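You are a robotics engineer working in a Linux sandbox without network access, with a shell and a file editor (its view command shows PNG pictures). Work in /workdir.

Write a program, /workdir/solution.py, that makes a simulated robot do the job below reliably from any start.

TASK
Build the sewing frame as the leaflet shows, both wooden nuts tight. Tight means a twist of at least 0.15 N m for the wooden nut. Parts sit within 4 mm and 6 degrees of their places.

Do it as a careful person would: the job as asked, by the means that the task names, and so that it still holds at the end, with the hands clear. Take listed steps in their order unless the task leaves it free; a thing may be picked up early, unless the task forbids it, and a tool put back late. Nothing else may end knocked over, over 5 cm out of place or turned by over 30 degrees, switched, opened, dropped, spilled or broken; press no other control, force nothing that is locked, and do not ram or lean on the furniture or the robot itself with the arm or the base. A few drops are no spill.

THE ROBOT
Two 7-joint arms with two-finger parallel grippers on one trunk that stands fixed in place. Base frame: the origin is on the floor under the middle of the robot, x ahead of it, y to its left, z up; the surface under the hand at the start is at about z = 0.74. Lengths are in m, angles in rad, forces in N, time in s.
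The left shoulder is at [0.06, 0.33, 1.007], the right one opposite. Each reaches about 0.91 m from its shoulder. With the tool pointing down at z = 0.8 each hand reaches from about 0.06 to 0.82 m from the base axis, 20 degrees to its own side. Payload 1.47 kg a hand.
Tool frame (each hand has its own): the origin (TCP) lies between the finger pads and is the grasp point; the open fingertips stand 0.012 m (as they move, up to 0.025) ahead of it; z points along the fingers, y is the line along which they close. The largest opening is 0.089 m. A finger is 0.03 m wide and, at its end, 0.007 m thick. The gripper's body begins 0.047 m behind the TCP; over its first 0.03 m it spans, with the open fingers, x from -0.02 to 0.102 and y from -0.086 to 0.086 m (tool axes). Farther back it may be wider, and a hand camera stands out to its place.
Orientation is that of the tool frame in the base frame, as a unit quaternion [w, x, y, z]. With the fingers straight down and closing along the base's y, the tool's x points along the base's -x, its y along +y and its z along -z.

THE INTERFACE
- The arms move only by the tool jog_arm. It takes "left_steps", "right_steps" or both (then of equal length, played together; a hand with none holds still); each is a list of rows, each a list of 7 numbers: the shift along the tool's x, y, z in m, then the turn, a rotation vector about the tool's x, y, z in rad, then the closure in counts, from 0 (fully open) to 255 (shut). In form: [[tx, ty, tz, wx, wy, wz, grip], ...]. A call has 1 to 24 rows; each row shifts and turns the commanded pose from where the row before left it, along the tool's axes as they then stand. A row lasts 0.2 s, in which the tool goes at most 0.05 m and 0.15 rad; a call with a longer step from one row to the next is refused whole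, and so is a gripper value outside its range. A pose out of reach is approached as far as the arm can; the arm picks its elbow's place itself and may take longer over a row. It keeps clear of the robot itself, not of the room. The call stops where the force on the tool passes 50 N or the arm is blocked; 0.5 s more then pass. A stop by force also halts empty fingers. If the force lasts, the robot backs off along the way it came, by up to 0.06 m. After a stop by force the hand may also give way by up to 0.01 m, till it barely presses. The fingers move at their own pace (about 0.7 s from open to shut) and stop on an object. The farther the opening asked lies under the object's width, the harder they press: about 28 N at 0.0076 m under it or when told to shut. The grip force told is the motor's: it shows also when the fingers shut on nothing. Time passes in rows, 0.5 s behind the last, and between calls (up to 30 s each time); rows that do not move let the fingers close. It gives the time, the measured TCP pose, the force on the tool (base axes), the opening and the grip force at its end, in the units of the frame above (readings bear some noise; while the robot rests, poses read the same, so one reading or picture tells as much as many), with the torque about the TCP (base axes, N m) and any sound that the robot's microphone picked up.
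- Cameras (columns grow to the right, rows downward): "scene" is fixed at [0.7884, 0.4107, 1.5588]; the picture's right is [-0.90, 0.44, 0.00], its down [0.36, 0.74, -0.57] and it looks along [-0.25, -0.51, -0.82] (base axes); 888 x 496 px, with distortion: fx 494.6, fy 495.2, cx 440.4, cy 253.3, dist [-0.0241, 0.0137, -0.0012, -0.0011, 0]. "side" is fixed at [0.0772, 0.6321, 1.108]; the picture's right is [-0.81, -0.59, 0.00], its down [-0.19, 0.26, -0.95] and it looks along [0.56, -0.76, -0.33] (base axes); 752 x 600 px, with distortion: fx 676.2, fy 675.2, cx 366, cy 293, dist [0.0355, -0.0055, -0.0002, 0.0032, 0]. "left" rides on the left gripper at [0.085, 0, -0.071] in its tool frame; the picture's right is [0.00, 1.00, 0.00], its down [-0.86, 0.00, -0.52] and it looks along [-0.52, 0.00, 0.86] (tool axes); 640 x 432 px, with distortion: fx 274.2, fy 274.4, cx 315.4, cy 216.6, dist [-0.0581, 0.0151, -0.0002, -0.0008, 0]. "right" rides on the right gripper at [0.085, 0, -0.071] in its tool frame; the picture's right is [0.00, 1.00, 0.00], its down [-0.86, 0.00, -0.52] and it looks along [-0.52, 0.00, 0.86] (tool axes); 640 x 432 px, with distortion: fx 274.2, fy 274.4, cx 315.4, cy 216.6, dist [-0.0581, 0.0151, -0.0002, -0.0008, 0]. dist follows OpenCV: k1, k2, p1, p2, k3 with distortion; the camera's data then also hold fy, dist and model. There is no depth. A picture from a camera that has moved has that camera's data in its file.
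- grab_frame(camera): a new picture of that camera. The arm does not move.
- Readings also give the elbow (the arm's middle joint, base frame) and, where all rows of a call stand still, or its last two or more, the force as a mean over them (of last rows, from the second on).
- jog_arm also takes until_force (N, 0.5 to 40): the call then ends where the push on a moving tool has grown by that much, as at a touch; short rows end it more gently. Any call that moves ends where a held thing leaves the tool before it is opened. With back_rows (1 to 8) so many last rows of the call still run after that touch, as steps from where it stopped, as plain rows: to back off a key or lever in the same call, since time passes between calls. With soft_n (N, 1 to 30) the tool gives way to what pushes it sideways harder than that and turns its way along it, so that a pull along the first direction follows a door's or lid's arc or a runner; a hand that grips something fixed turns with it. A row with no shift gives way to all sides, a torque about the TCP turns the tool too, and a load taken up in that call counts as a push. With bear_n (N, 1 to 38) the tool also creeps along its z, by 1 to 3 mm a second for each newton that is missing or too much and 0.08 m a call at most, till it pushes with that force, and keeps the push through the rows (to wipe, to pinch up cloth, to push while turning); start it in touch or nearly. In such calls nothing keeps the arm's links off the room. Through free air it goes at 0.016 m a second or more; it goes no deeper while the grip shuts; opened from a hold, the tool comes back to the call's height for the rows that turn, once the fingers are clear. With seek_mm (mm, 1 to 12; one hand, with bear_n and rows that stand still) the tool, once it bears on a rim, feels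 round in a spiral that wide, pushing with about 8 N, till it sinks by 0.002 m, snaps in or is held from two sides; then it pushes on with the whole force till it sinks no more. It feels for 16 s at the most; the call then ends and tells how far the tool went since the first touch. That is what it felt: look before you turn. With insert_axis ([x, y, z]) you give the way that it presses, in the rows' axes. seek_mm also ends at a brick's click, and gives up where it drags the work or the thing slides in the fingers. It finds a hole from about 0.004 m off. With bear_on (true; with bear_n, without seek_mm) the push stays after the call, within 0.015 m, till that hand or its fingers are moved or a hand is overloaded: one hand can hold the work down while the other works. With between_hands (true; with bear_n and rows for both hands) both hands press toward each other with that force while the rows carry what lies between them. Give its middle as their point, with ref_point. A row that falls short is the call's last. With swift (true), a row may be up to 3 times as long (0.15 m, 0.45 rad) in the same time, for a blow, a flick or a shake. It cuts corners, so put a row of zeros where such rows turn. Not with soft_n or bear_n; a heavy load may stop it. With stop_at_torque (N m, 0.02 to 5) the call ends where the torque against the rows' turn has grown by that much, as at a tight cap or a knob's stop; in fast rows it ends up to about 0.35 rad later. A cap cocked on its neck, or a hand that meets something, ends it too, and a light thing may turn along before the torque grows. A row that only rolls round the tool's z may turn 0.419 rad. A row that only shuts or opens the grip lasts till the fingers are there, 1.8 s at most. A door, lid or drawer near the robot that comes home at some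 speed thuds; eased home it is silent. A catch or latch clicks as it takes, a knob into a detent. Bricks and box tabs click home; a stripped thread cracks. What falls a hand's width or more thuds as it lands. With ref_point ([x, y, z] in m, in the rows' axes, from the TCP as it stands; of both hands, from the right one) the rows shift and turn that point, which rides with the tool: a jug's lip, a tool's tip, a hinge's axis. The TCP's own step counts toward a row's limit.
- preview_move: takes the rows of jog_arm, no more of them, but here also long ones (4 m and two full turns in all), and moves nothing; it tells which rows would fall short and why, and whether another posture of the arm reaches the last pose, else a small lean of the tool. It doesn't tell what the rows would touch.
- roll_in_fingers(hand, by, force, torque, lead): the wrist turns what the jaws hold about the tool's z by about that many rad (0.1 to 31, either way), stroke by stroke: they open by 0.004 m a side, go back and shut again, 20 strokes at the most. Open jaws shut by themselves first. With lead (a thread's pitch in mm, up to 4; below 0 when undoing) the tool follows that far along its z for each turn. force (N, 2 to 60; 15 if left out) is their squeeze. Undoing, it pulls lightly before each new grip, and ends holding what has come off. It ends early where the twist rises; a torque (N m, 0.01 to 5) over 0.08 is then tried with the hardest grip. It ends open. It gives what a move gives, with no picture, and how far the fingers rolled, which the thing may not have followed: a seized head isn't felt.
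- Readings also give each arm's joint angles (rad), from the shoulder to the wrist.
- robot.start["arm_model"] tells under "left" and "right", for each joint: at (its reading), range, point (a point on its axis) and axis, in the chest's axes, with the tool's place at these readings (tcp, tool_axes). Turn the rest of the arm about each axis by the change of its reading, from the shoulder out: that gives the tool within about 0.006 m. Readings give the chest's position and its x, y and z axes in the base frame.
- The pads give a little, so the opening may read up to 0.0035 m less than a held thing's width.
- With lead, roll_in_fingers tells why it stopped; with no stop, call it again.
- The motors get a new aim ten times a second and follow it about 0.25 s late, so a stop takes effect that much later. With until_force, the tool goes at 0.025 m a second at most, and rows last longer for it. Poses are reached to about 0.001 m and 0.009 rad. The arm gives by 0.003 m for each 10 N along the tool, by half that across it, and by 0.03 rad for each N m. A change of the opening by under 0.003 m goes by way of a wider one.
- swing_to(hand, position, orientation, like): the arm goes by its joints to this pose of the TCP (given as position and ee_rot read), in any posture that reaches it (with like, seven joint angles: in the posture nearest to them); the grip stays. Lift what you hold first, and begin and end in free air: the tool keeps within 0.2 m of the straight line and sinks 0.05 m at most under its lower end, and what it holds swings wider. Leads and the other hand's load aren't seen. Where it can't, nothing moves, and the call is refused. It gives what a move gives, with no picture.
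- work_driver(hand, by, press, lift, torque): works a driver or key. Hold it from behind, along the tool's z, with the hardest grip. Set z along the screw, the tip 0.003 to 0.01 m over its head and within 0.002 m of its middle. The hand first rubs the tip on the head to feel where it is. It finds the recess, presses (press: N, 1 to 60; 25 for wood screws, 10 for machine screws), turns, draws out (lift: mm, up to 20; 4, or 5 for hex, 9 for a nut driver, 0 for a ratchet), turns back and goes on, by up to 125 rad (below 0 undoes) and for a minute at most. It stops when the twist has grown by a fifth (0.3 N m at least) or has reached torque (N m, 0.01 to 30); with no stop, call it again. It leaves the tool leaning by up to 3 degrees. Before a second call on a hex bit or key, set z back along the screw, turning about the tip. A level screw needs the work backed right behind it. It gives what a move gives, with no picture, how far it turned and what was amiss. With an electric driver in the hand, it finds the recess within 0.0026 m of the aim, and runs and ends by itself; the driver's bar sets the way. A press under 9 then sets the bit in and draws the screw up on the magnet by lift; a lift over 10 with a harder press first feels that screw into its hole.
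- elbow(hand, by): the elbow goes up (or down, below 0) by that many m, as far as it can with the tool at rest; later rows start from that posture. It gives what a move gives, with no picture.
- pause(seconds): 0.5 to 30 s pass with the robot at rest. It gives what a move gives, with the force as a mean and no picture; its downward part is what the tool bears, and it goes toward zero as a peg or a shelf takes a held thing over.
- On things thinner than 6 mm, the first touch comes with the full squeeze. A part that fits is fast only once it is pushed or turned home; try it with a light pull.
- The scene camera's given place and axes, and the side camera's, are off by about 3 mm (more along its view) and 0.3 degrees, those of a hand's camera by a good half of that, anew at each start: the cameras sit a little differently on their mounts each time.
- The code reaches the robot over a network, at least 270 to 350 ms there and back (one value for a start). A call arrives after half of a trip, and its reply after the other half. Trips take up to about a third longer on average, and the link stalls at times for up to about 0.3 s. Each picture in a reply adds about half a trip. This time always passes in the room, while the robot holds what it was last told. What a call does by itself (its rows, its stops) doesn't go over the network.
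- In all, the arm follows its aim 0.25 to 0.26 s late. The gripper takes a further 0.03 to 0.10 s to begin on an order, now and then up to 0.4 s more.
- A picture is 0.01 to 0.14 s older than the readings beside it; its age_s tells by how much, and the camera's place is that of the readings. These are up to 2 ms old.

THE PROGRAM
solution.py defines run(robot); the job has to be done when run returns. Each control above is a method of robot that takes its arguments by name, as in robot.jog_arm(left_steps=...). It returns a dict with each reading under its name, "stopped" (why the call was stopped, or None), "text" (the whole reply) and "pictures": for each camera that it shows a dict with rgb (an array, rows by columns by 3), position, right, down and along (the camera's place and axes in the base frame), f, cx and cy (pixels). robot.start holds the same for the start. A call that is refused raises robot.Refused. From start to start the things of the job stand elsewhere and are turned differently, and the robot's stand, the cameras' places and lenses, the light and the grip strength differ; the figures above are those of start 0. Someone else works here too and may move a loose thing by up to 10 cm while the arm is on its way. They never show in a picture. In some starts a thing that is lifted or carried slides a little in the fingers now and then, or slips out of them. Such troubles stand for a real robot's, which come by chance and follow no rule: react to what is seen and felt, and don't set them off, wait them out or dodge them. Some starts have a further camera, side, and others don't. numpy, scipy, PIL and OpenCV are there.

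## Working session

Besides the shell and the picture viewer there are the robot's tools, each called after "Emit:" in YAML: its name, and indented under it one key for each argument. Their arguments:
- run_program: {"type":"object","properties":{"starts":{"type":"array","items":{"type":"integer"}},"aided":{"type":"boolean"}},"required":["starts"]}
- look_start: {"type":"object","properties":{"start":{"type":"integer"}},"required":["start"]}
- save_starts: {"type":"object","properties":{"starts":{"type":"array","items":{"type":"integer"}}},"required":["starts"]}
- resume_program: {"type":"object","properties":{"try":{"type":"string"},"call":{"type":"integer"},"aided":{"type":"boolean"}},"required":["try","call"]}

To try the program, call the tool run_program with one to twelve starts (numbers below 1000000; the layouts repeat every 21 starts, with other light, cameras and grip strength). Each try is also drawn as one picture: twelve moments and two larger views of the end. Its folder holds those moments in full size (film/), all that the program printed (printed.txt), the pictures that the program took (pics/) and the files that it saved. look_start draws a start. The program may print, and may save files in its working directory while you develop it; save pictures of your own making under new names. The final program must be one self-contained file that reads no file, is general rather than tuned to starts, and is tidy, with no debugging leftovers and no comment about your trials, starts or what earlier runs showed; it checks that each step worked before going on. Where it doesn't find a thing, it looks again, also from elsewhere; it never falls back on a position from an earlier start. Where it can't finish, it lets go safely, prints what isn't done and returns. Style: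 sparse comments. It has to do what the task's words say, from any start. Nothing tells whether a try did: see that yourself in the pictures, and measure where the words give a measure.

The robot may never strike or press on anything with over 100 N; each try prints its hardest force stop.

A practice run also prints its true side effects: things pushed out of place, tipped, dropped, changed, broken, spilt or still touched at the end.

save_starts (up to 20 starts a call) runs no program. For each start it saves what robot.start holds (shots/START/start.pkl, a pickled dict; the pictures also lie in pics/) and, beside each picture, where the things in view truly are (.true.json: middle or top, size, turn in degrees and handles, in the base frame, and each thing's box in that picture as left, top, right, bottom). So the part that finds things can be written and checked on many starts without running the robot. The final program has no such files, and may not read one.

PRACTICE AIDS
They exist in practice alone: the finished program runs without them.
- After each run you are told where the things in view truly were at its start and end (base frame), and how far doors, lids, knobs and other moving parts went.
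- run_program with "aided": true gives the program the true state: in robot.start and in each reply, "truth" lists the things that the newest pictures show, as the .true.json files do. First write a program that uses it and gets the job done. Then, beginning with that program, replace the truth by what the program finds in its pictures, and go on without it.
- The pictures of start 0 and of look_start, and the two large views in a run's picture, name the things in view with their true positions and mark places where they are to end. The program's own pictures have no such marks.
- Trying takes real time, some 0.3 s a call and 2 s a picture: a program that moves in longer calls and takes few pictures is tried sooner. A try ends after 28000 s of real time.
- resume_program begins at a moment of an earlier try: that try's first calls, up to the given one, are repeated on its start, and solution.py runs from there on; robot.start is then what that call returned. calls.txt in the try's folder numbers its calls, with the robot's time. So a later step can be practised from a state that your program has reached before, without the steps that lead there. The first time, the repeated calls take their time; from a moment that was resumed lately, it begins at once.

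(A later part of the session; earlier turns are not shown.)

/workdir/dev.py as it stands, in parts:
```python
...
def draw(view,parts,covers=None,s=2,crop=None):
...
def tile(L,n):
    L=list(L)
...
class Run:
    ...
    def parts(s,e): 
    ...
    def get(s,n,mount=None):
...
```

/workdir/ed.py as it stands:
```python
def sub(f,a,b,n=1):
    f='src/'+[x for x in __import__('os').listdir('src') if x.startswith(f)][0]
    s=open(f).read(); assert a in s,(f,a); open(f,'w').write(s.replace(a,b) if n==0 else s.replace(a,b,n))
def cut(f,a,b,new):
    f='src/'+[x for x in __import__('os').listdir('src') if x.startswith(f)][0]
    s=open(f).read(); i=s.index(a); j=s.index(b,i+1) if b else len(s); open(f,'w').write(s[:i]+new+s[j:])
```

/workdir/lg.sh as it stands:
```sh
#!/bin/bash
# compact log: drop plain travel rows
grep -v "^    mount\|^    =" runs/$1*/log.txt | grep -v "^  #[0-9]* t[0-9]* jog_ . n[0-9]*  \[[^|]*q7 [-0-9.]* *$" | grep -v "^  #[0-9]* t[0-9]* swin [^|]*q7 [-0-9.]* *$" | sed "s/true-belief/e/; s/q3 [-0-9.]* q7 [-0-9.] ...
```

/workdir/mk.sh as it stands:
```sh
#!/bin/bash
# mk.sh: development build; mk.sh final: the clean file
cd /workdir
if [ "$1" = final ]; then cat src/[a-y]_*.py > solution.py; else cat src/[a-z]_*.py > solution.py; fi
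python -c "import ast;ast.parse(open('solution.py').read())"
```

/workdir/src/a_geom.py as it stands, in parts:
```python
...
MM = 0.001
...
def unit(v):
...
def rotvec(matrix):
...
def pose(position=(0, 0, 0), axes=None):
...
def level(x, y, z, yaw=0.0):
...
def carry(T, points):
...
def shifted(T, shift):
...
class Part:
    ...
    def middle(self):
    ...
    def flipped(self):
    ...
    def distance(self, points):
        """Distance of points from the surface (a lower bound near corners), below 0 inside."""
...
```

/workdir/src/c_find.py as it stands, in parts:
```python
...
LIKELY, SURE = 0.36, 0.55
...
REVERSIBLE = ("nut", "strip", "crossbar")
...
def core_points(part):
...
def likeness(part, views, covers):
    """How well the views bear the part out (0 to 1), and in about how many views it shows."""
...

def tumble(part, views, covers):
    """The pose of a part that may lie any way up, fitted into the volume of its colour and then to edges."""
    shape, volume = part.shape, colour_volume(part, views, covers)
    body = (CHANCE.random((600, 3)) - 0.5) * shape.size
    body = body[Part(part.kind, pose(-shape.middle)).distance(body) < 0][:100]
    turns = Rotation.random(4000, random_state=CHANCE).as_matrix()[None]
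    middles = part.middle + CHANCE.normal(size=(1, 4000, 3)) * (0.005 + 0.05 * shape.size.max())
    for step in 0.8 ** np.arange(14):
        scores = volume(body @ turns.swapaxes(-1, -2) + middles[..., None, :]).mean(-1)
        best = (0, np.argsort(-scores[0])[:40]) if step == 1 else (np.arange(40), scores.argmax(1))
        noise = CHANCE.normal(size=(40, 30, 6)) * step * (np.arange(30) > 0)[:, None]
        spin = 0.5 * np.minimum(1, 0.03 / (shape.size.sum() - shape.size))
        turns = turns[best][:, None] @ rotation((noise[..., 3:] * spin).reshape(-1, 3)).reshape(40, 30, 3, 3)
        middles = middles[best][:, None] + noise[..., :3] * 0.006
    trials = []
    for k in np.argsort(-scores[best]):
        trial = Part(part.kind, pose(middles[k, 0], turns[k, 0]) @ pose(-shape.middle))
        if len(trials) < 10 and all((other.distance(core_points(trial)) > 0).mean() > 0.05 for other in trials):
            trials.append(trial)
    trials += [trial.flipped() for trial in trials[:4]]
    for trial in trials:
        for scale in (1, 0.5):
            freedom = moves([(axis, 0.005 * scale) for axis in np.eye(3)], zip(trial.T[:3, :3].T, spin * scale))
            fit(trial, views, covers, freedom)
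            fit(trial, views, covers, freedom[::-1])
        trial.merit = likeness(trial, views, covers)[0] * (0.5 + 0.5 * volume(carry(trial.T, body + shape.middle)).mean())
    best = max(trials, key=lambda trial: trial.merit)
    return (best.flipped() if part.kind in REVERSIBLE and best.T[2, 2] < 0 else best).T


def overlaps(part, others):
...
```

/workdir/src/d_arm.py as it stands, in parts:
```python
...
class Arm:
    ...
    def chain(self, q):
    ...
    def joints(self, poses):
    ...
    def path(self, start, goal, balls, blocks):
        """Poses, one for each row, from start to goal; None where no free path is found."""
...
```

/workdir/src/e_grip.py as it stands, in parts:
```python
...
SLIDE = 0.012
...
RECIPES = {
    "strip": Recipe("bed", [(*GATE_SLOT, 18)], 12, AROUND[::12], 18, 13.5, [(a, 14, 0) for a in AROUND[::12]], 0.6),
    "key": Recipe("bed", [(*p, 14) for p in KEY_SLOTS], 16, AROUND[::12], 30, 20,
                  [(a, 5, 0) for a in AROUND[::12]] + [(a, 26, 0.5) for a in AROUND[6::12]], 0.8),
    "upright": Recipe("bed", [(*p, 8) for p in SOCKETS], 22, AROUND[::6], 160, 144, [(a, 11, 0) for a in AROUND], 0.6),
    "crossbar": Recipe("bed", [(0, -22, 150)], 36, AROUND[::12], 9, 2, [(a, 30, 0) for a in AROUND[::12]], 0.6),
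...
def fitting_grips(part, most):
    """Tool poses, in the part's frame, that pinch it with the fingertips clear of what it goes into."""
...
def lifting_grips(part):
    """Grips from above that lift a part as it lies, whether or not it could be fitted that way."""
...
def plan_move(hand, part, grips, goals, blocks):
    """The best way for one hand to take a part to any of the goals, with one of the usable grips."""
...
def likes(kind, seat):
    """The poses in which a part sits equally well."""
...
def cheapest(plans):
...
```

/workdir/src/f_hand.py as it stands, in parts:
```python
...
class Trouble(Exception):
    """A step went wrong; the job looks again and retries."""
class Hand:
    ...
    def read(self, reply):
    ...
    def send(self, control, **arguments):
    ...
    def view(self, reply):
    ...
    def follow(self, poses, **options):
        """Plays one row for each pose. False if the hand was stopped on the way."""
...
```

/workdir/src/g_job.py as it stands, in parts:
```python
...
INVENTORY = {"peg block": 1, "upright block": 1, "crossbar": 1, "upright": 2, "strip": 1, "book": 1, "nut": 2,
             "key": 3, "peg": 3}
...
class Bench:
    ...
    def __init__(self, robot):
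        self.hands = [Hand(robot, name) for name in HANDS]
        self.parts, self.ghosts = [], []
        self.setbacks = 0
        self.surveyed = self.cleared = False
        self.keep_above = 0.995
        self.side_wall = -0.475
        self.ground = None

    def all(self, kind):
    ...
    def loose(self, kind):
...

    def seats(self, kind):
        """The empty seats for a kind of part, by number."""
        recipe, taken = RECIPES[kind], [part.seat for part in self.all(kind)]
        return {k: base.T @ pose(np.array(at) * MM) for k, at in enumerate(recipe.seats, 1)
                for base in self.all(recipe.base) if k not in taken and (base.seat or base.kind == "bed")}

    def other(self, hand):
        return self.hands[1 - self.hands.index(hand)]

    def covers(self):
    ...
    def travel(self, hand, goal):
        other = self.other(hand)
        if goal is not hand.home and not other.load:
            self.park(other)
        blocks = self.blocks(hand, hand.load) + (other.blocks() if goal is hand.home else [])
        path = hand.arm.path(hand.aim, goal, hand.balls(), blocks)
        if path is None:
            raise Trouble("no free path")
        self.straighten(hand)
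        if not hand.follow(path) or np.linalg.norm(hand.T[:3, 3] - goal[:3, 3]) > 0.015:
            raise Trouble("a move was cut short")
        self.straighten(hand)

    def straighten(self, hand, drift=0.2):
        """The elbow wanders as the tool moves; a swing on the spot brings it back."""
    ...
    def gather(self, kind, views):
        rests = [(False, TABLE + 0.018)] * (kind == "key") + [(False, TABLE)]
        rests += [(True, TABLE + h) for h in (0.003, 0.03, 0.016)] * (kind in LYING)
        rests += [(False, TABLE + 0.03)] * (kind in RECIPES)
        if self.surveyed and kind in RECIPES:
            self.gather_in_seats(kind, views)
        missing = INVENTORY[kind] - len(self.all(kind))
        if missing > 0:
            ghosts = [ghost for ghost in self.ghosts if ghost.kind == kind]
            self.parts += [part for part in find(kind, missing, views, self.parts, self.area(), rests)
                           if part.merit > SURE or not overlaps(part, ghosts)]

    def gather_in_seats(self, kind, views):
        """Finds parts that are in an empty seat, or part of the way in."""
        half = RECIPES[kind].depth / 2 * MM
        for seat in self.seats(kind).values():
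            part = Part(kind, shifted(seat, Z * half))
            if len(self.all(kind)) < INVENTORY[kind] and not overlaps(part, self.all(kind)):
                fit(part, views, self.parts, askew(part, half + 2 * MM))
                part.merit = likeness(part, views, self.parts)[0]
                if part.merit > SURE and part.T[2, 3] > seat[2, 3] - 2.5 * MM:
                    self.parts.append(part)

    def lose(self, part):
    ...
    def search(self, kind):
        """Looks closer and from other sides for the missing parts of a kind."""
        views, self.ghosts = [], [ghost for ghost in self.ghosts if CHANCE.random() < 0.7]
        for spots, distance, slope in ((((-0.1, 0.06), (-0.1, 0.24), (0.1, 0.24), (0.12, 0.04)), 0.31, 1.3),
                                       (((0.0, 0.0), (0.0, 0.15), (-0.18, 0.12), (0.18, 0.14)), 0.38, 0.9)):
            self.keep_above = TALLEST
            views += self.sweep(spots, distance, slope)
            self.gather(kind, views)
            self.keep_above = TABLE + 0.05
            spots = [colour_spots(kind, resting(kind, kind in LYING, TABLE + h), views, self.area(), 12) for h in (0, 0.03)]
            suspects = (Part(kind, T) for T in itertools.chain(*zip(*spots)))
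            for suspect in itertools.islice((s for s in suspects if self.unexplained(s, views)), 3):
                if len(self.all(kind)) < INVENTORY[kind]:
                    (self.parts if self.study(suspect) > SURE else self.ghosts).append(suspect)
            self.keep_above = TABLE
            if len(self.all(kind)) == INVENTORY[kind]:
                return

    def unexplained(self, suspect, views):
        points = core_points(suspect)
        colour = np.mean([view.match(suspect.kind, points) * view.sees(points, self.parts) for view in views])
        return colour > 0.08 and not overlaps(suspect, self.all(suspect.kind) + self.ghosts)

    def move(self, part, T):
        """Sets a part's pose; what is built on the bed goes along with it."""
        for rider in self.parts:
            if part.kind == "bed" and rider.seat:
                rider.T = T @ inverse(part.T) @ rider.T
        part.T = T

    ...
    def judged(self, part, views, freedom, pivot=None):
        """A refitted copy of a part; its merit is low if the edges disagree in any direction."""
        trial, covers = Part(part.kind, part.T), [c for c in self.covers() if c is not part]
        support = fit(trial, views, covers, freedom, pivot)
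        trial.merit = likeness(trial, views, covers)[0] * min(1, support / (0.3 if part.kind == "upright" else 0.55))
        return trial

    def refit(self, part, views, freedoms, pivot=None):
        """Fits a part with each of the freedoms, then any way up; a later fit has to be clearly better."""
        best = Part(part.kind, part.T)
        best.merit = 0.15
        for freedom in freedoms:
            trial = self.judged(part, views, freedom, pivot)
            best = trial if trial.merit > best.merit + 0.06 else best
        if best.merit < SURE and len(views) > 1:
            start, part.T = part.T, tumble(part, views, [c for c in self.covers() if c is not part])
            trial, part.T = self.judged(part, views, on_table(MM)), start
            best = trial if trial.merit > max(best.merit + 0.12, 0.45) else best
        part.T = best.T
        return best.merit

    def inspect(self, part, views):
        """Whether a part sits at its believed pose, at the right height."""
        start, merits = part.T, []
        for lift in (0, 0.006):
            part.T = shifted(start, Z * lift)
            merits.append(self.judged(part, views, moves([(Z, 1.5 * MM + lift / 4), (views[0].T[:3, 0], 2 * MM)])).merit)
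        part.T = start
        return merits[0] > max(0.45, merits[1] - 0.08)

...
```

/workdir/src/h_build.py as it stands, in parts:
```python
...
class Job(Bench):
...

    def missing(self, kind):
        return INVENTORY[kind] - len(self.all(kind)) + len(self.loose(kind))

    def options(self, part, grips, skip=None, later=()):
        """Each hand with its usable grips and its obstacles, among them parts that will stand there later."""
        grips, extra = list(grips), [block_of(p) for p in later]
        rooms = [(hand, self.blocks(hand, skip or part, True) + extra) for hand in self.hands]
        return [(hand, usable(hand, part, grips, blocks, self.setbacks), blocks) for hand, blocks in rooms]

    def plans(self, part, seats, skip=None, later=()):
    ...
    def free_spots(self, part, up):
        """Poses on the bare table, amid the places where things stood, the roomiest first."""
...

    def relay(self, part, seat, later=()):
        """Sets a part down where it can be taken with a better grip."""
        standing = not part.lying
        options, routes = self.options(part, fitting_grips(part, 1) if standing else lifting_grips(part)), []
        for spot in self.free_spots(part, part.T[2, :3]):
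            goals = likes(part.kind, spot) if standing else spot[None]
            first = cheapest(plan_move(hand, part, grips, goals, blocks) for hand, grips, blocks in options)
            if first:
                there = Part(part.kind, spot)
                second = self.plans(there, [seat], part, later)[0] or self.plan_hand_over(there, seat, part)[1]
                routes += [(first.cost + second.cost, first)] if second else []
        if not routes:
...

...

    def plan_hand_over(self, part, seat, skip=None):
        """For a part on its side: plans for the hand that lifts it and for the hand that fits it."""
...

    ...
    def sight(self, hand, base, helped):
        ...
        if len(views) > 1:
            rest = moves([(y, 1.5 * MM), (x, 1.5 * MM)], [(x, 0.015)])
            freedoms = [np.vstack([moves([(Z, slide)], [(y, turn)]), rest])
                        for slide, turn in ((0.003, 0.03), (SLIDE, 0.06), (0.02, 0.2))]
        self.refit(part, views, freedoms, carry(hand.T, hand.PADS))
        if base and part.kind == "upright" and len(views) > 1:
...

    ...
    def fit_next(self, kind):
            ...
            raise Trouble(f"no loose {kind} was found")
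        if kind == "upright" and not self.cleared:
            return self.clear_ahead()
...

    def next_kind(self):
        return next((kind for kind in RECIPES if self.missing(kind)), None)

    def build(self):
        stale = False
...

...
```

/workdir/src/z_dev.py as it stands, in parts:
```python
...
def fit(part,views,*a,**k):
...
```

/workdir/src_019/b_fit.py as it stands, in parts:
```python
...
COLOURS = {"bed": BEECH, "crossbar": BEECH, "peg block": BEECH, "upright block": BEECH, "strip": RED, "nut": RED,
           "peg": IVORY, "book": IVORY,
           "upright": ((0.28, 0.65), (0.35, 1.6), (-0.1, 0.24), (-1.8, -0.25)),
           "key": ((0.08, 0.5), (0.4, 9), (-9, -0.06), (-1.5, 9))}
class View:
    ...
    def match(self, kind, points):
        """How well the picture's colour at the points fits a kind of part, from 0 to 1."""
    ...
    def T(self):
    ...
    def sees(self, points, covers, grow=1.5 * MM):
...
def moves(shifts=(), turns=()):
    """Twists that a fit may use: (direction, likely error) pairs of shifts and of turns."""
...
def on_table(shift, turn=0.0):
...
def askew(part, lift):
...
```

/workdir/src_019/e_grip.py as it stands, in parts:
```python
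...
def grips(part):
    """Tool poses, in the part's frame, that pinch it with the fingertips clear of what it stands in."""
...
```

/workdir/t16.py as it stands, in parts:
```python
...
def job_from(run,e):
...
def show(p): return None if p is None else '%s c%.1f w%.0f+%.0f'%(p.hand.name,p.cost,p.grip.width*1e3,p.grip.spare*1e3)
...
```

```bash
cd /workdir && export OMP_NUM_THREADS=1 OPENBLAS_NUM_THREADS=1 && sed -n 330,420p /tmp/l3.txt | cut -c1-190; cat > t19.py <<'E'
from dev import *
r=Run('021_start3')
ims=[]
for n in (83,86,88,89,90,91):
    v,P=r.get(n)
    s=Part('nut',level(0.9039,-0.2706,0.770))
    ims.append(draw(v,[s],P,1))
cv2.imwrite('v/a.png',cv2.resize(tile(ims,3),None,fx=0.7,fy=0.7,interpolation=cv2.INTER_AREA))
E
python t19.py
```

```text
  #361 pic93 right
    fit 0.28 l0.09 v3 moved [0.5 -0.3 0.0] [0. 0. 0.] nut e [-204.8 27.3 136.0] yaw 9.9 tilt 0/0.0
    fit 0.19 l0.08 v3 moved [0.0 -0.1 0.7] [-2.9  6.4  0.1] nut e [-204.3 27.0 135.3] yaw 10.0 tilt 0/7.0
    fit 0.67 l0.43 v3 moved [0.1 -0.0 0.0] [0. 0. 0.] nut e [-219.1 23.9 153.4] yaw 12.0 tilt 0/70.3
< study nut e [-204.3 27.0 136.0] yaw 9.9 tilt 0/0.0 0.15
> study nut[903.9 -300.6 777.0] 
  #364 pic94 right
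  #367 pic95 right
  #368 t966 r n22  [844.9 -350.7 868.2] F[-0.8, -0.2, 0.8] w52.2  the right forearm leant on something, up to 19 N |  22 : the arm was blocked; the commanded pose is now 
  #369 t968 swin r n0  [845.1 -351.0 868.4] F[-0.4, 0.5, 0.0] w52.2  the right forearm leant on something, up to 6 N
  #371 pic96 right
    fit 0.22 l0.10 v3 moved [-0.1 1.0 0.0] [ 0.  0. -0.] nut e [-204.1 55.6 136.0] yaw -18.2 tilt 0/0.0
    fit 0.17 l0.09 v3 moved [-0.1 0.6 0.6] [-1.3 -5.2 -0. ] nut e [-204.1 56.0 135.4] yaw -18.1 tilt 0/5.4
    fit 0.24 l0.59 v3 moved [-0.0 0.2 0.0] [0. 0. 0.] nut e [-222.6 61.7 150.9] yaw -17.0 tilt 0/74.2
< study nut e [-204.2 56.6 136.0] yaw -18.2 tilt 0/0.0 0.15
  #376 pic97 left
  #378 pic98 left
  #380 pic99 left
  #382 pic100 left
  #386 pic101 right
  #389 pic102 right
  #393 pic103 right
  #396 pic104 right
> study nut[669.9 -189.6 777.0] 
  #401 pic105 left
  #406 pic106 right
  #408 pic107 right
    fit 0.16 l0.10 v3 moved [0.3 -0.4 0.0] [0. 0. 0.] nut e [14.8 -53.9 136.0] yaw 15.6 tilt 0/0.0
    fit 0.16 l0.10 v3 moved [-0.3 -0.1 1.3] [-2.4  1.8  0.1] nut e [15.3 -54.2 134.7] yaw 15.6 tilt 0/3.0
    fit 0.47 l0.67 v3 moved [-0.0 -0.1 0.0] [0. 0. 0.] nut e [21.0 -55.3 141.1] yaw -9.5 tilt 0/67.6
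< study nut e [21.0 -55.3 141.1] yaw -9.5 tilt 0/67.6 0.58
< search  
> study nut[672.0 -189.7 771.9] 
  #410 pic108 right
  #412 pic109 right
  #414 pic110 right
    fit 0.99 l0.99 v3 moved [0.0 0.0 0.0] [ 0. -0. -0.] nut e [20.1 -55.9 149.7] yaw -10.1 tilt 0/78.9
    fit 0.99 l0.99 v3 moved [0.1 -0.0 -0.2] [ 0.   0.  -0.1] nut e [20.1 -55.9 149.9] yaw -10.0 tilt 0/78.9
< study nut e [20.1 -55.9 149.7] yaw -10.1 tilt 0/78.9 0.99
> relay nut[672.9 -189.1 763.3] 
< TROUBLE relay no hand can take the nut nut e [20.1 -55.9 149.7] yaw -10.1 tilt 0/78.9
> resurvey  
  #419 pic111 left
  #422 pic112 left
  #425 pic113 left
  #428 pic114 right
  #430 pic115 right
  #432 pic116 right
< resurvey  
> study nut[672.9 -189.1 763.3] 
  #435 pic117 right
  #437 pic118 right
  #440 pic119 right
    fit 1.00 l0.00 v3 moved [0.0 0.0 0.0] [0. 0. 0.] nut e [23.2 -48.8 158.7] yaw -9.4 tilt 0/125.6
    fit 1.00 l0.00 v3 moved [0.0 0.0 0.0] [0. 0. 0.] nut e [23.2 -48.8 158.7] yaw -9.4 tilt 0/125.6
    fit 0.51 l0.61 v3 moved [-0.0 -0.1 0.0] [0. 0. 0.] nut e [24.3 -56.8 141.0] yaw 8.2 tilt 0/79.6
< study nut e [24.3 -56.8 141.0] yaw 8.2 tilt 0/79.6 0.57
> take nut[668.7 -188.2 772.0] left cost 21.7 lean -70 w 40+14
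  #446 pic120 left
    fit 0.11 l0.26 v1 moved [-1.9 6.5 0.0] [ 0.   0.  -4.5] nut e [26.2 -63.2 141.0] yaw 12.7 tilt 0/79.6
    fit 0.21 l0.24 v1 moved [-8.8 -6.3 0.0] [ 0.   0.  -8.5] nut e [33.0 -50.5 141.0] yaw 16.8 tilt 0/79.6
< TROUBLE take the nut isn't where it was nut e [24.3 -56.8 141.0] yaw 8.2 tilt 0/79.6
> resurvey  
  #452 pic121 left
  #455 pic122 left
  #458 pic123 left
  #462 pic124 right
  #464 pic125 right
  #467 pic126 right
< resurvey  
> search ['nut'] 
  #470 pic127 left
  #473 pic128 left
  #476 pic129 left
  #479 pic130 left
  #483 pic131 right
  #485 pic132 right
  #487 pic133 right
  #490 pic134 right
> study nut[672.9 -186.7 777.0] 
  #493 pic135 left
  #496 pic136 right
  #499 pic137 right
    fit 0.25 l0.12 v3 moved [-1.1 -1.0 0.0] [ 0.  0. -0.] nut e [13.3 -49.3 136.0] yaw -18.1 tilt 0/0.0
    fit 0.16 l0.11 v3 moved [-0.1 0.0 4.6] [-0.7 -6.1  0. ] nut e [12.3 -50.3 131.4] yaw -18.1 tilt 0/6.2
    fit 0.82 l0.75 v3 moved [-0.0 -1.0 0.0] [0. 0. 0.] nut e [19.1 -52.9 144.8] yaw 3.4 tilt 0/71.6
< study nut e [19.1 -52.9 144.8] yaw 3.4 tilt 0/71.6 0.75
< search  
> study nut[673.9 -192.1 768.2] 
  #502 pic138 right
  #505 pic139 right
```

View /workdir/v/a.png

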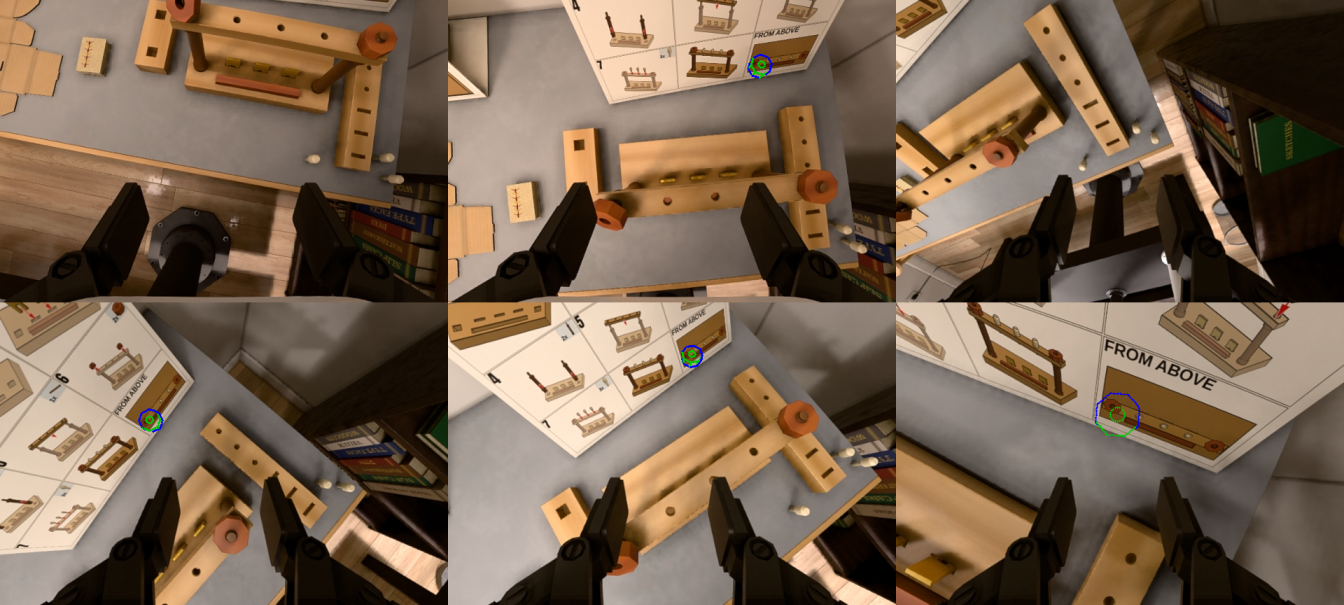

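```bash
cd /workdir && nproc; for d in runs/01[89]* runs/02*; do echo $d $(stat -c %y $d/start.pkl | cut -c12-19) $(stat -c %y $d/log.txt | cut -c12-19) $(ls --time-style=full-iso -l $d/pics | sed -n '2p;$p' | awk '{print substr($7,1,8)}') $(tail -1 $d/log.txt) $(grep -o "#[0-9]* t[0-9]*" $d/log.txt | tail -1); done; ./lg.sh 021_start12 170 | grep -n "clear_ahead\|relay\|TROUBLE" | head -20
```

```text
2
runs/018_start16 21:08:28 21:26:28 00:00:00 00:00:00 cpu 30.202432478 pics 72 #299 t951
runs/018_start2 21:08:26 21:26:09 00:00:00 00:00:00 cpu 31.427425993 pics 66 #301 t908
runs/018_start5 21:08:29 21:30:37 00:00:00 00:00:00 cpu 41.244410318 pics 99 #419 t1187
runs/018_start7 21:08:28 21:26:36 00:00:00 00:00:00 cpu 75.478531456 pics 62 #279 t916
runs/019_start0 21:33:42 22:00:21 00:00:00 00:00:00 cpu 40.821489066 pics 75 #322 t1022
runs/019_start1 21:33:17 22:01:47 00:00:00 00:00:00 cpu 33.126682232 pics 73 #337 t992
runs/019_start3 21:33:18 21:49:00 00:00:00 00:00:00 cpu 42.429291072999995 pics 89 #339 t787
runs/019_start4 21:33:41 22:04:25 00:00:00 00:00:00 cpu 40.089557443000004 pics 94 #413 t1155
runs/019_start6 21:33:17 21:58:06 00:00:00 00:00:00 cpu 28.750834466999997 pics 68 #307 t952
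runs/019_start8 21:33:17 21:56:27 00:00:00 00:00:00 cpu 25.154448679 pics 60 #272 t847
runs/020_start10 22:15:51 22:35:45 00:00:00 00:00:00 cpu 52.461333229 pics 77 #335 t1091
runs/020_start12 22:15:51 22:29:35 00:00:00 00:00:00 cpu 40.650578384000006 pics 87 #326 t887
runs/020_start20 22:15:50 22:35:09 00:00:00 00:00:00 cpu 41.135351274 pics 75 #335 t1039
runs/020_start3 22:15:51 23:07:11 00:00:00 00:00:00 cpu 188.174082836 pics 261 #1243 t2826
runs/021_start12 23:15:44 23:36:14 00:00:00 00:00:00 cpu 66.031936992 pics 140 #501 t1353
runs/021_start3 23:15:45 23:44:43 00:00:00 00:00:00 cpu 111.415761035 pics 199 #716 t1870
84:> clear_ahead  
85:> relay nut[834.6 -45.4 747.0] 
86:< TROUBLE relay no hand can take the nut nut e [0.4 -0.6 0.0] yaw 0.6 tilt 0/0.0
87:< TROUBLE clear_ahead no hand can take the nut 
96:> clear_ahead  
97:> relay nut[834.3 -45.4 747.0] 
98:< TROUBLE relay no hand can take the nut nut e [0.7 -0.6 0.0] yaw 0.5 tilt 0/0.0
99:< TROUBLE clear_ahead no hand can take the nut 
108:> clear_ahead  
109:> relay nut[834.4 -45.3 747.0] 
110:< TROUBLE relay no hand can take the nut nut e [0.6 -0.7 0.0] yaw 0.5 tilt 0/0.0
111:< TROUBLE clear_ahead no hand can take the nut 
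120:> clear_ahead  
121:> relay nut[834.3 -45.4 747.0] 
122:< TROUBLE relay no hand can take the nut nut e [0.7 -0.6 0.0] yaw 0.4 tilt 0/0.0
123:< TROUBLE clear_ahead no hand can take the nut 
249:> relay nut[834.2 -45.3 747.0] 
250:< TROUBLE relay no hand can take the nut nut e [0.8 -0.7 0.0] yaw 0.4 tilt 0/0.0
266:> relay nut[834.6 -45.7 747.0] 
267:< TROUBLE relay no hand can take the nut nut e [0.4 -0.3 0.0] yaw -0.1 tilt 0/0.0
```

```bash
cd /workdir && export OMP_NUM_THREADS=1 OPENBLAS_NUM_THREADS=1 && cat > t19.py <<'E'
from t16 import *
J,r=job_from('021_start12',lambda r:[e for e in r.ev if e['tag']=='clear_ahead!'][0])
for p in J.parts: print(p.kind,p.middle.round(3),p.seat)
crossbar=Part("crossbar", J.seats("crossbar")[1]); frame=[crossbar] + [Part("upright", seat) for seat in J.seats("upright").values()]
for part in J.loose('nut')+J.loose('peg'):
    for later in ((),frame):
        print(part.kind,part.middle.round(3),len(later),[(h.name,'%.1f lean %.0f'%(g[0].cost,np.degrees(np.arcsin(g[0].T[2,0]))) if g else None) for h,g,_ in J.options(part,fitting_grips(part,1),None,later)])
v,P=r.get(6); v2,_=r.get(3)
cv2.imwrite('v/a.png',tile([draw(v,[],P,1),draw(v2,[],P,1)],2))
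E
python t19.py
```

```text
bed [ 0.712 -0.095  0.755] None
leaflet [ 0.993 -0.053  0.872] None
peg block [ 0.643 -0.316  0.757] None
upright block [0.745 0.135 0.755] None
crossbar [ 0.606 -0.035  0.748] None
upright [0.574 0.231 0.828] None
upright [0.613 0.177 0.828] None
strip [ 0.667 -0.096  0.769] 1
book [0.685 0.265 0.749] None
nut [ 0.532 -0.005  0.747] None
nut [ 0.835 -0.045  0.747] None
key [ 0.701 -0.04   0.773] 1
key [ 0.702 -0.095  0.773] 2
key [ 0.703 -0.15   0.773] 3
peg [ 0.82  -0.109  0.763] None
peg [ 0.606 -0.244  0.763] None
peg [ 0.502 -0.13   0.763] None
nut [ 0.532 -0.005  0.747] 0 [('left', '0.2 lean 0'), ('right', '0.2 lean 0')]
nut [ 0.532 -0.005  0.747] 3 [('left', '0.3 lean 0'), ('right', '0.3 lean 0')]
nut [ 0.835 -0.045  0.747] 0 [('left', None), ('right', None)]
nut [ 0.835 -0.045  0.747] 3 [('left', None), ('right', None)]
peg [ 0.82  -0.109  0.763] 0 [('left', None), ('right', '1.4 lean 20')]
peg [ 0.82  -0.109  0.763] 3 [('left', None), ('right', '6.1 lean 20')]
peg [ 0.606 -0.244  0.763] 0 [('left', '2.1 lean 30'), ('right', '0.9 lean -10')]
peg [ 0.606 -0.244  0.763] 3 [('left', '2.2 lean 20'), ('right', '1.1 lean 10')]
peg [ 0.502 -0.13   0.763] 0 [('left', '0.1 lean 0'), ('right', '0.1 lean 0')]
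peg [ 0.502 -0.13   0.763] 3 [('left', '0.1 lean 0'), ('right', '0.1 lean 0')]
```

View /workdir/v/a.png

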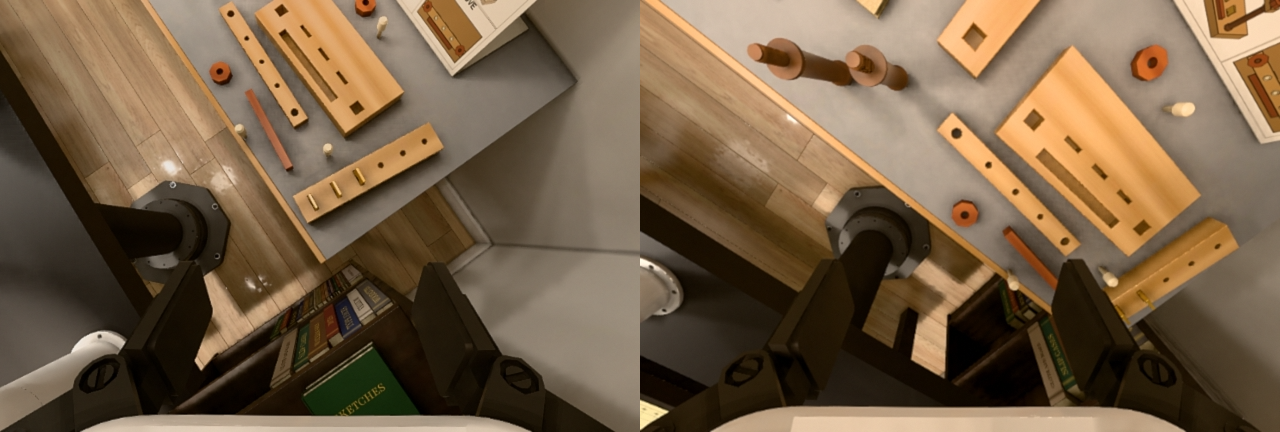

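```bash
cd /workdir && python - <<'E'
import glob,re,collections
D=collections.defaultdict(list)
for f in sorted(glob.glob('runs/01[89]*/log.txt')+glob.glob('runs/02*/log.txt')):
    L=open(f).read().split('\n')
    for i,l in enumerate(L):
        m=re.match(r'    held (\w+) true-belief',l)
        if m:
            for k in L[i+1:i+6]:
                if k.startswith('  #'): break
                n=re.match(r'    fit ([\d.]+) l([\d.]+) v1 moved .* '+m[1]+r' true-belief \[(.*?)\] yaw (\S+)',k)
                if n:
                    e=[float(x) for x in n[3].split()]
                    sup=float(n[1]); mer=float(n[2])*min(1,sup/(0.3 if m[1]=='upright' else .55))
                    D[m[1]].append((round(mer,2),round((e[0]**2+e[1]**2)**.5,1),e[2])); break
for k,v in D.items():
    v.sort(); print(k,len(v),v[:9])
    print('   worst err',sorted(v,key=lambda t:-t[1])[:5])
E
```

```text
strip 16 [(0.77, 0.3, -0.1), (0.8, 1.0, 0.2), (0.83, 0.1, 0.1), (0.84, 1.9, -0.1), (0.85, 1.2, 0.3), (0.86, 1.5, 0.4), (0.88, 0.5, 0.4), (0.89, 1.4, 0.5), (0.91, 1.3, 0.3)]
   worst err [(0.84, 1.9, -0.1), (0.86, 1.5, 0.4), (0.89, 1.4, 0.5), (0.95, 1.4, -0.4), (0.91, 1.3, 0.3)]
key 48 [(0.06, 6.7, 2.9), (0.26, 1.6, 0.7), (0.27, 0.7, -0.8), (0.28, 1.5, -0.5), (0.31, 1.2, 0.1), (0.34, 1.6, -0.2), (0.39, 1.5, 0.1), (0.4, 2.5, 0.5), (0.44, 1.0, -0.3)]
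   worst err [(0.06, 6.7, 2.9), (0.83, 4.2, -0.4), (0.48, 4.0, 0.4), (0.76, 3.1, -0.5), (0.76, 2.6, -0.2)]
crossbar 15 [(0.02, 0.7, -3.2), (0.32, 1.3, 0.3), (0.36, 0.5, 0.0), (0.62, 1.9, 0.0), (0.64, 1.5, 0.2), (0.66, 1.6, 0.1), (0.73, 1.0, 0.1), (0.74, 1.7, 0.5), (0.76, 0.3, -0.1)]
   worst err [(0.82, 2.3, 0.1), (0.62, 1.9, 0.0), (0.74, 1.7, 0.5), (0.9, 1.7, -0.4), (0.66, 1.6, 0.1)]
nut 27 [(0.01, 1.1, 0.5), (0.01, 4.8, 1.5), (0.08, 0.8, -0.1), (0.08, 1.0, 0.9), (0.09, 1.5, -0.4), (0.11, 0.3, 0.7), (0.15, 0.7, 0.3), (0.19, 0.5, -0.3), (0.2, 0.6, -0.2)]
   worst err [(0.01, 4.8, 1.5), (0.52, 2.3, -0.0), (0.34, 2.0, 0.3), (0.6, 1.8, -0.5), (0.67, 1.8, -0.0)]
peg 33 [(0.16, 0.9, -0.0), (0.19, 1.1, 0.6), (0.19, 1.3, -0.5), (0.22, 1.2, -0.4), (0.24, 0.7, -0.1), (0.24, 1.1, 0.3), (0.26, 1.4, 0.1), (0.27, 1.9, -0.7), (0.32, 0.4, 0.1)]
   worst err [(0.27, 1.9, -0.7), (0.39, 1.9, 0.1), (0.74, 1.7, 0.3), (0.42, 1.6, -0.2), (0.42, 1.5, -0.4)]
```

```bash
cd /workdir && grep -n "^  #3[56][0-9] " runs/021_start3/log.txt | cut -c1-210; echo; cat runs/01[89]*/log.txt runs/02*/log.txt | grep -o "q3 [-0-9.]*" | awk '{a=$2<0?-$2:$2; b=int(a*10); c[b]++} END{for(i=0;i<20;i++) if(c[i]) print i/10,c[i]}'; grep -l "leant\|struck" runs/01[89]*/log.txt runs/02*/log.txt
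```

```text
668:  #350 pic89 right
669:  #351 t921 jog_ r n8  [694.8 -73.6 1001.0] F[0.2, -0.2, -0.2] M[0.01, 0.01, 0.01] w52.2 q3 -0.12 q7 1.5 
670:  #352 pic90 right
672:  #353 t929 jog_ r n18  [837.3 -302.8 848.6] F[0.0, 0.2, 0.0] M[-0.03, 0.03, 0.0] w52.2 q3 0.46 q7 -0.5 
673:  #354 t931 swin r n0  [836.8 -304.2 844.8] F[0.0, -0.1, -0.4] M[0.02, 0.01, 0.06] w52.2 q3 0.02 q7 -0.9 
674:  #355 pic91 right
675:  #356 t934 jog_ r n7  [825.4 -360.9 865.7] F[-0.3, 0.0, 0.7] M[-0.01, 0.0, -0.03] w52.2 q3 0.42 q7 -1.6 
676:  #357 t935 swin r n0  [825.9 -361.8 865.6] F[0.5, -0.3, -0.5] M[0.01, -0.05, 0.0] w52.2 q3 0.00 q7 -1.7 
677:  #358 pic92 right
678:  #359 t941 jog_ r n22  [824.8 -198.5 883.3] F[-0.4, 0.1, 0.1] M[0.0, 0.01, 0.0] w52.2 q3 -1.07 q7 1.0 
679:  #360 t944 swin r n0  [826.0 -200.2 883.1] F[0.1, 0.0, -0.5] M[-0.02, 0.02, -0.01] w52.2 q3 -0.03 q7 1.5 
680:  #361 pic93 right
686:  #362 t952 jog_ r n16  [834.7 -329.7 844.0] F[0.1, 0.4, -0.1] M[0.0, 0.03, 0.03] w52.2 q3 0.67 q7 -0.3 
687:  #363 t954 swin r n0  [836.1 -331.5 844.1] F[0.1, -0.3, 0.1] M[-0.02, -0.01, -0.03] w52.2 q3 0.02 q7 -0.9 
688:  #364 pic94 right
689:  #365 t958 jog_ r n16  [829.2 -226.6 883.1] F[-0.3, -0.2, -0.8] M[-0.02, 0.01, 0.0] w52.2 q3 -0.90 q7 1.1 
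690:  #366 t961 swin r n0  [828.5 -226.8 882.2] F[-0.6, -0.2, -0.6] M[0.0, 0.01, -0.04] w52.2 q3 -0.03 q7 1.5 
691:  #367 pic95 right
692:  #368 t966 jog_ r n22  [844.9 -350.7 868.2] F[-0.8, -0.2, 0.8] M[0.02, -0.02, -0.01] w52.2 q3 0.90 q7 -0.8 the right forearm leant on something, up to 19 N | stopped in row 22 (right hand): the arm was blo
693:  #369 t968 swin r n0  [845.1 -351.0 868.4] F[-0.4, 0.5, 0.0] M[-0.03, 0.0, 0.03] w52.2 q3 0.03 q7 -1.3 the right forearm leant on something, up to 6 N

0 3189
0.1 880
0.2 482
0.3 266
0.4 139
0.5 75
0.6 47
0.7 27
0.8 7
0.9 8
1 4
1.1 5
1.2 3
1.3 1
1.5 1
1.7 1
1.8 1
1.9 5
runs/021_start3/log.txt
```

```bash
cd /workdir && rm -rf src_021 && cp -r src src_021 && python - <<'E'
from ed import *
# tumble: admissible poses only
sub('c','def tumble(part, views, covers):\n    """The pose of a part that may lie any way up, fitted into the volume of its colour and then to edges."""',
 'def tumble(part, views, covers, pinch=None):\n    """The pose of a part that may lie any way up, fitted into the volume of its colour and then to edges."""')
sub('c','''        trial.merit = likeness(trial, views, covers)[0] * (0.5 + 0.5 * volume(carry(trial.T, body + shape.middle)).mean())
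    best = max(trials, key=lambda trial: trial.merit)
    return (best.flipped() if part.kind in REVERSIBLE and best.T[2, 2] < 0 else best).T
''','''        merit, shown = likeness(trial, views, covers)
        trial.merit = merit * min(1, shown) * (0.5 + 0.5 * volume(carry(trial.T, body + shape.middle)).mean())
    possible = [t for t in trials if not overlaps(t, covers) and (pinch is None or t.distance(pinch) < 5 * MM)]
    best = max(possible, key=lambda trial: trial.merit, default=part)
    return (best.flipped() if part.kind in REVERSIBLE and best.T[2, 2] < 0 else best).T
''')
sub('g','start, part.T = part.T, tumble(part, views, [c for c in self.covers() if c is not part])','start, part.T = part.T, tumble(part, views, [c for c in self.covers() if c is not part], pivot)')
sub('g','''        trial.merit = likeness(trial, views, covers)[0] * min(1, support / (0.3 if part.kind == "upright" else 0.55))
''','''        trial.merit = likeness(trial, views, covers)[0] * min(1, support / (0.3 if part.kind == "upright" else 0.55))
''')
# seats: also ahead of time
cut('g','    def seats(self, kind):','    def other(self','''    def seats(self, kind):
        """The empty seats for a kind of part, by number; on a crossbar that isn't fitted yet, where they will be."""
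        recipe, taken = RECIPES[kind], [part.seat for part in self.all(kind)]
        fitted = [base.T for base in self.all(recipe.base) if base.seat or base.kind == "bed"]
        base = fitted[0] if fitted else self.seats(recipe.base)[1]
        return {k: base @ pose(np.array(at) * MM) for k, at in enumerate(recipe.seats, 1) if k not in taken}

''')
sub('g','''            if len(self.all(kind)) < INVENTORY[kind] and not overlaps(part, self.all(kind)):
                fit(part, views, self.parts, askew(part, half + 2 * MM))
                part.merit = likeness(part, views, self.parts)[0]
                if part.merit > SURE and part.T[2, 3] > seat[2, 3] - 2.5 * MM:
                    self.parts.append(part)
''','''            if len(self.all(kind)) < INVENTORY[kind]:
                fit(part, views, self.parts, askew(part, half + 2 * MM))
                part.merit, shown = likeness(part, views, self.parts)
                afresh = shown > 0.7 and not overlaps(part, self.all(kind))
                if afresh and part.merit > SURE and part.T[2, 3] > seat[2, 3] - 2.5 * MM:
                    self.parts.append(part)
''')
sub('g','''        if self.surveyed and kind in RECIPES:
            self.gather_in_seats''','''        if self.surveyed and kind == self.next_kind():
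            self.gather_in_seats''')
sub('g','''    def seats(self, kind):''','''    def missing(self, kind):
        return INVENTORY[kind] - len(self.all(kind)) + len(self.loose(kind))

    def next_kind(self):
        return next((kind for kind in RECIPES if self.missing(kind)), None)

    def seats(self, kind):''')
cut('h','    def missing(self, kind):','    def options(','')
cut('h','    def next_kind(self):','    def build(','')
sub('g','''            suspects = (Part(kind, T) for T in itertools.chain(*zip(*spots)))
''','''            perches = [shifted(seat, Z * RECIPES[kind].depth * MM) for seat in self.seats(kind).values()]
            suspects = (Part(kind, T) for T in itertools.chain(perches, *zip(*spots)))
''')
cut('g','    def unexplained(','    def move(','''    def unexplained(self, suspect, views):
        """Whether several views show the part's colour there, and no known thing behind it accounts for that."""
        points, colour = core_points(suspect), COLOURS[suspect.kind]
        alike = [part for part in self.parts if COLOURS.get(part.kind, colour) is colour]
        votes = [view.match(suspect.kind, points) * view.sees(points, self.parts)
                 * view.sees(points + 0.2 * unit(points - view.eye), alike) for view in views]
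        return np.mean(votes, axis=1).sum() > 0.7 and not overlaps(suspect, self.all(suspect.kind) + self.ghosts)

''')
sub('g','''        start, merits = part.T, []
        for lift in (0, 0.006):
            part.T = shifted(start, Z * lift)
            merits.append(self.judged(part, views, moves([(Z, 1.5 * MM + lift / 4), (views[0].T[:3, 0], 2 * MM)])).merit)
''','''        start, merits = part.T, []
        sideways = on_table(2.5 * MM) if len(views) > 2 else moves([(views[0].T[:3, 0], 2 * MM)])
        for lift in (0, 0.006):
            part.T = shifted(start, Z * lift)
            merits.append(self.judged(part, views, np.vstack([moves([(Z, 1.5 * MM + lift / 4)]), sideways])).merit)
''')
# travel in pieces
sub('g','''        if not hand.follow(path) or np.linalg.norm(hand.T[:3, 3] - goal[:3, 3]) > 0.015:
            raise Trouble("a move was cut short")
        self.straighten(hand)
''','''        turned = np.cumsum(np.linalg.norm(rotvec(path[1:, :3, :3] @ path[:-1, :3, :3].swapaxes(1, 2)), axis=1))
        for piece in np.split(path, 1 + np.flatnonzero(np.diff(turned // 1.0))):
            if not hand.follow(piece) or np.linalg.norm(hand.T[:3, 3] - piece[-1, :3, 3]) > 0.015:
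                raise Trouble("a move was cut short")
            if abs(hand.joints[2]) > 0.35:
                hand.send("elbow", hand=hand.name, by=0.2)
        self.straighten(hand)
''')
# in-hand freedoms
sub('h','''            rest = moves([(y, 1.5 * MM), (x, 1.5 * MM)], [(x, 0.015)])
            freedoms = [np.vstack([moves([(Z, slide)], [(y, turn)]), rest])
                        for slide, turn in ((0.003, 0.03), (SLIDE, 0.06), (0.02, 0.2))]
''','''            rest = moves([(y, 1.5 * MM)], [(x, 0.015)])
            freedoms = [np.vstack([moves([(Z, down), (x, along)], [(y, turn)]), rest])
                        for down, along, turn in ((0.003, 0.002, 0.03), (SLIDE, 0.007, 0.06), (0.02, 0.012, 0.2))]
''')
cut('h','    def relay(','    def plan_hand_over','''    def relay(self, part, seat=None, later=(), patient=True):
        """Sets a part down where it can be taken with a better grip; if it is hemmed in, a neighbour first."""
        if seat is None:
            seat = min(self.seats(part.kind).values(), key=lambda T: np.linalg.norm(T[:3, 3] - part.middle))
        standing = not part.lying
        options, routes = self.options(part, fitting_grips(part, 1) if standing else lifting_grips(part)), []
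        for spot in self.free_spots(part, part.T[2, :3]):
            goals = likes(part.kind, spot) if standing else spot[None]
            first = cheapest(plan_move(hand, part, grips, goals, blocks) for hand, grips, blocks in options)
            there = Part(part.kind, spot)
            if first and np.linalg.norm(there.middle - part.middle) > 0.06:
                second = self.plans(there, [seat], part, later)[0] or self.plan_hand_over(there, seat, part)[1]
                routes += [(first.cost + second.cost, first)] if second else []
        if routes:
            plan = min(routes, key=lambda route: route[0])[1]
            self.take(plan)
            return self.set_down(plan.hand, plan.seat)
        near = [p for kind in RECIPES for p in self.loose(kind) if p is not part and p.distance(part.middle) < 0.1]
        if not (patient and near):
            raise Trouble(f"no hand can take the {part.kind}")
        near.sort(key=lambda p: p.distance(part.middle))
        self.relay(near[self.setbacks % len(near)], None, later, False)

    def clear_ahead(self):
        """Fetches the small parts that would be out of reach behind the standing frame."""
        frame = [Part(kind, seat) for kind in ("upright", "crossbar") for seat in self.seats(kind).values()]
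        for part in self.loose("nut") + self.loose("peg"):
            options = self.options(part, lifting_grips(part) if part.lying else fitting_grips(part, 1), None, frame)
            if self.clearings > 0 and not any(grips and grips[0].cost < 16 for _, grips, _ in options):
                self.clearings -= 1
                return self.relay(part, None, frame)
        self.clearings = 0

''')
sub('g','self.surveyed = self.cleared = False','self.surveyed, self.clearings = False, 7')
sub('h','if kind == "upright" and not self.cleared:','if kind == "upright" and self.clearings:')
E
grep -n "self.seats(" src/*.py; cat > t19.py <<'E'
from t16 import *
J,r=job_from('021_start12',lambda r:[e for e in r.ev if e['tag']=='clear_ahead!'][0])
def take(plan): print('take',plan.part.kind,plan.part.middle.round(3),show(plan)); plan.hand.load=plan.part
def set_down(hand,spot): hand.load.T=spot; print(' down',hand.load.middle.round(3)); hand.load=None
J.take,J.set_down=take,set_down
while J.clearings:
    t=time.time(); J.clear_ahead(); print(time.time()-t)
E
export OMP_NUM_THREADS=1 OPENBLAS_NUM_THREADS=1; python t19.py
```

```text
src/g_job.py:42:        base = fitted[0] if fitted else self.seats(recipe.base)[1]
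src/g_job.py:177:        for seat in self.seats(kind).values():
src/g_job.py:222:            perches = [shifted(seat, Z * RECIPES[kind].depth * MM) for seat in self.seats(kind).values()]
src/h_build.py:23:        loose, seats = self.loose(kind), self.seats(kind)
src/h_build.py:53:            seat = min(self.seats(part.kind).values(), key=lambda T: np.linalg.norm(T[:3, 3] - part.middle))
src/h_build.py:75:        frame = [Part(kind, seat) for kind in ("upright", "crossbar") for seat in self.seats(kind).values()]
src/h_build.py:249:            seat = self.seats("nut")[number]
src/h_build.py:266:        seat, covers, trials = self.seats("nut")[number], [c for c in self.parts if c is not nut], []
src/h_build.py:287:        seat = self.seats(kind)[number]
take peg [ 0.82  -0.109  0.763] right c2.0 w16+14
 down [ 0.542 -0.076  0.763]
4.018494129180908
take nut [ 0.835 -0.045  0.747] right c11.7 w39+14
 down [0.562 0.104 0.747]
0.7968566417694092
0.7761828899383545
```

```bash
cd /workdir && ./mk.sh
```

```text
(no output)
```

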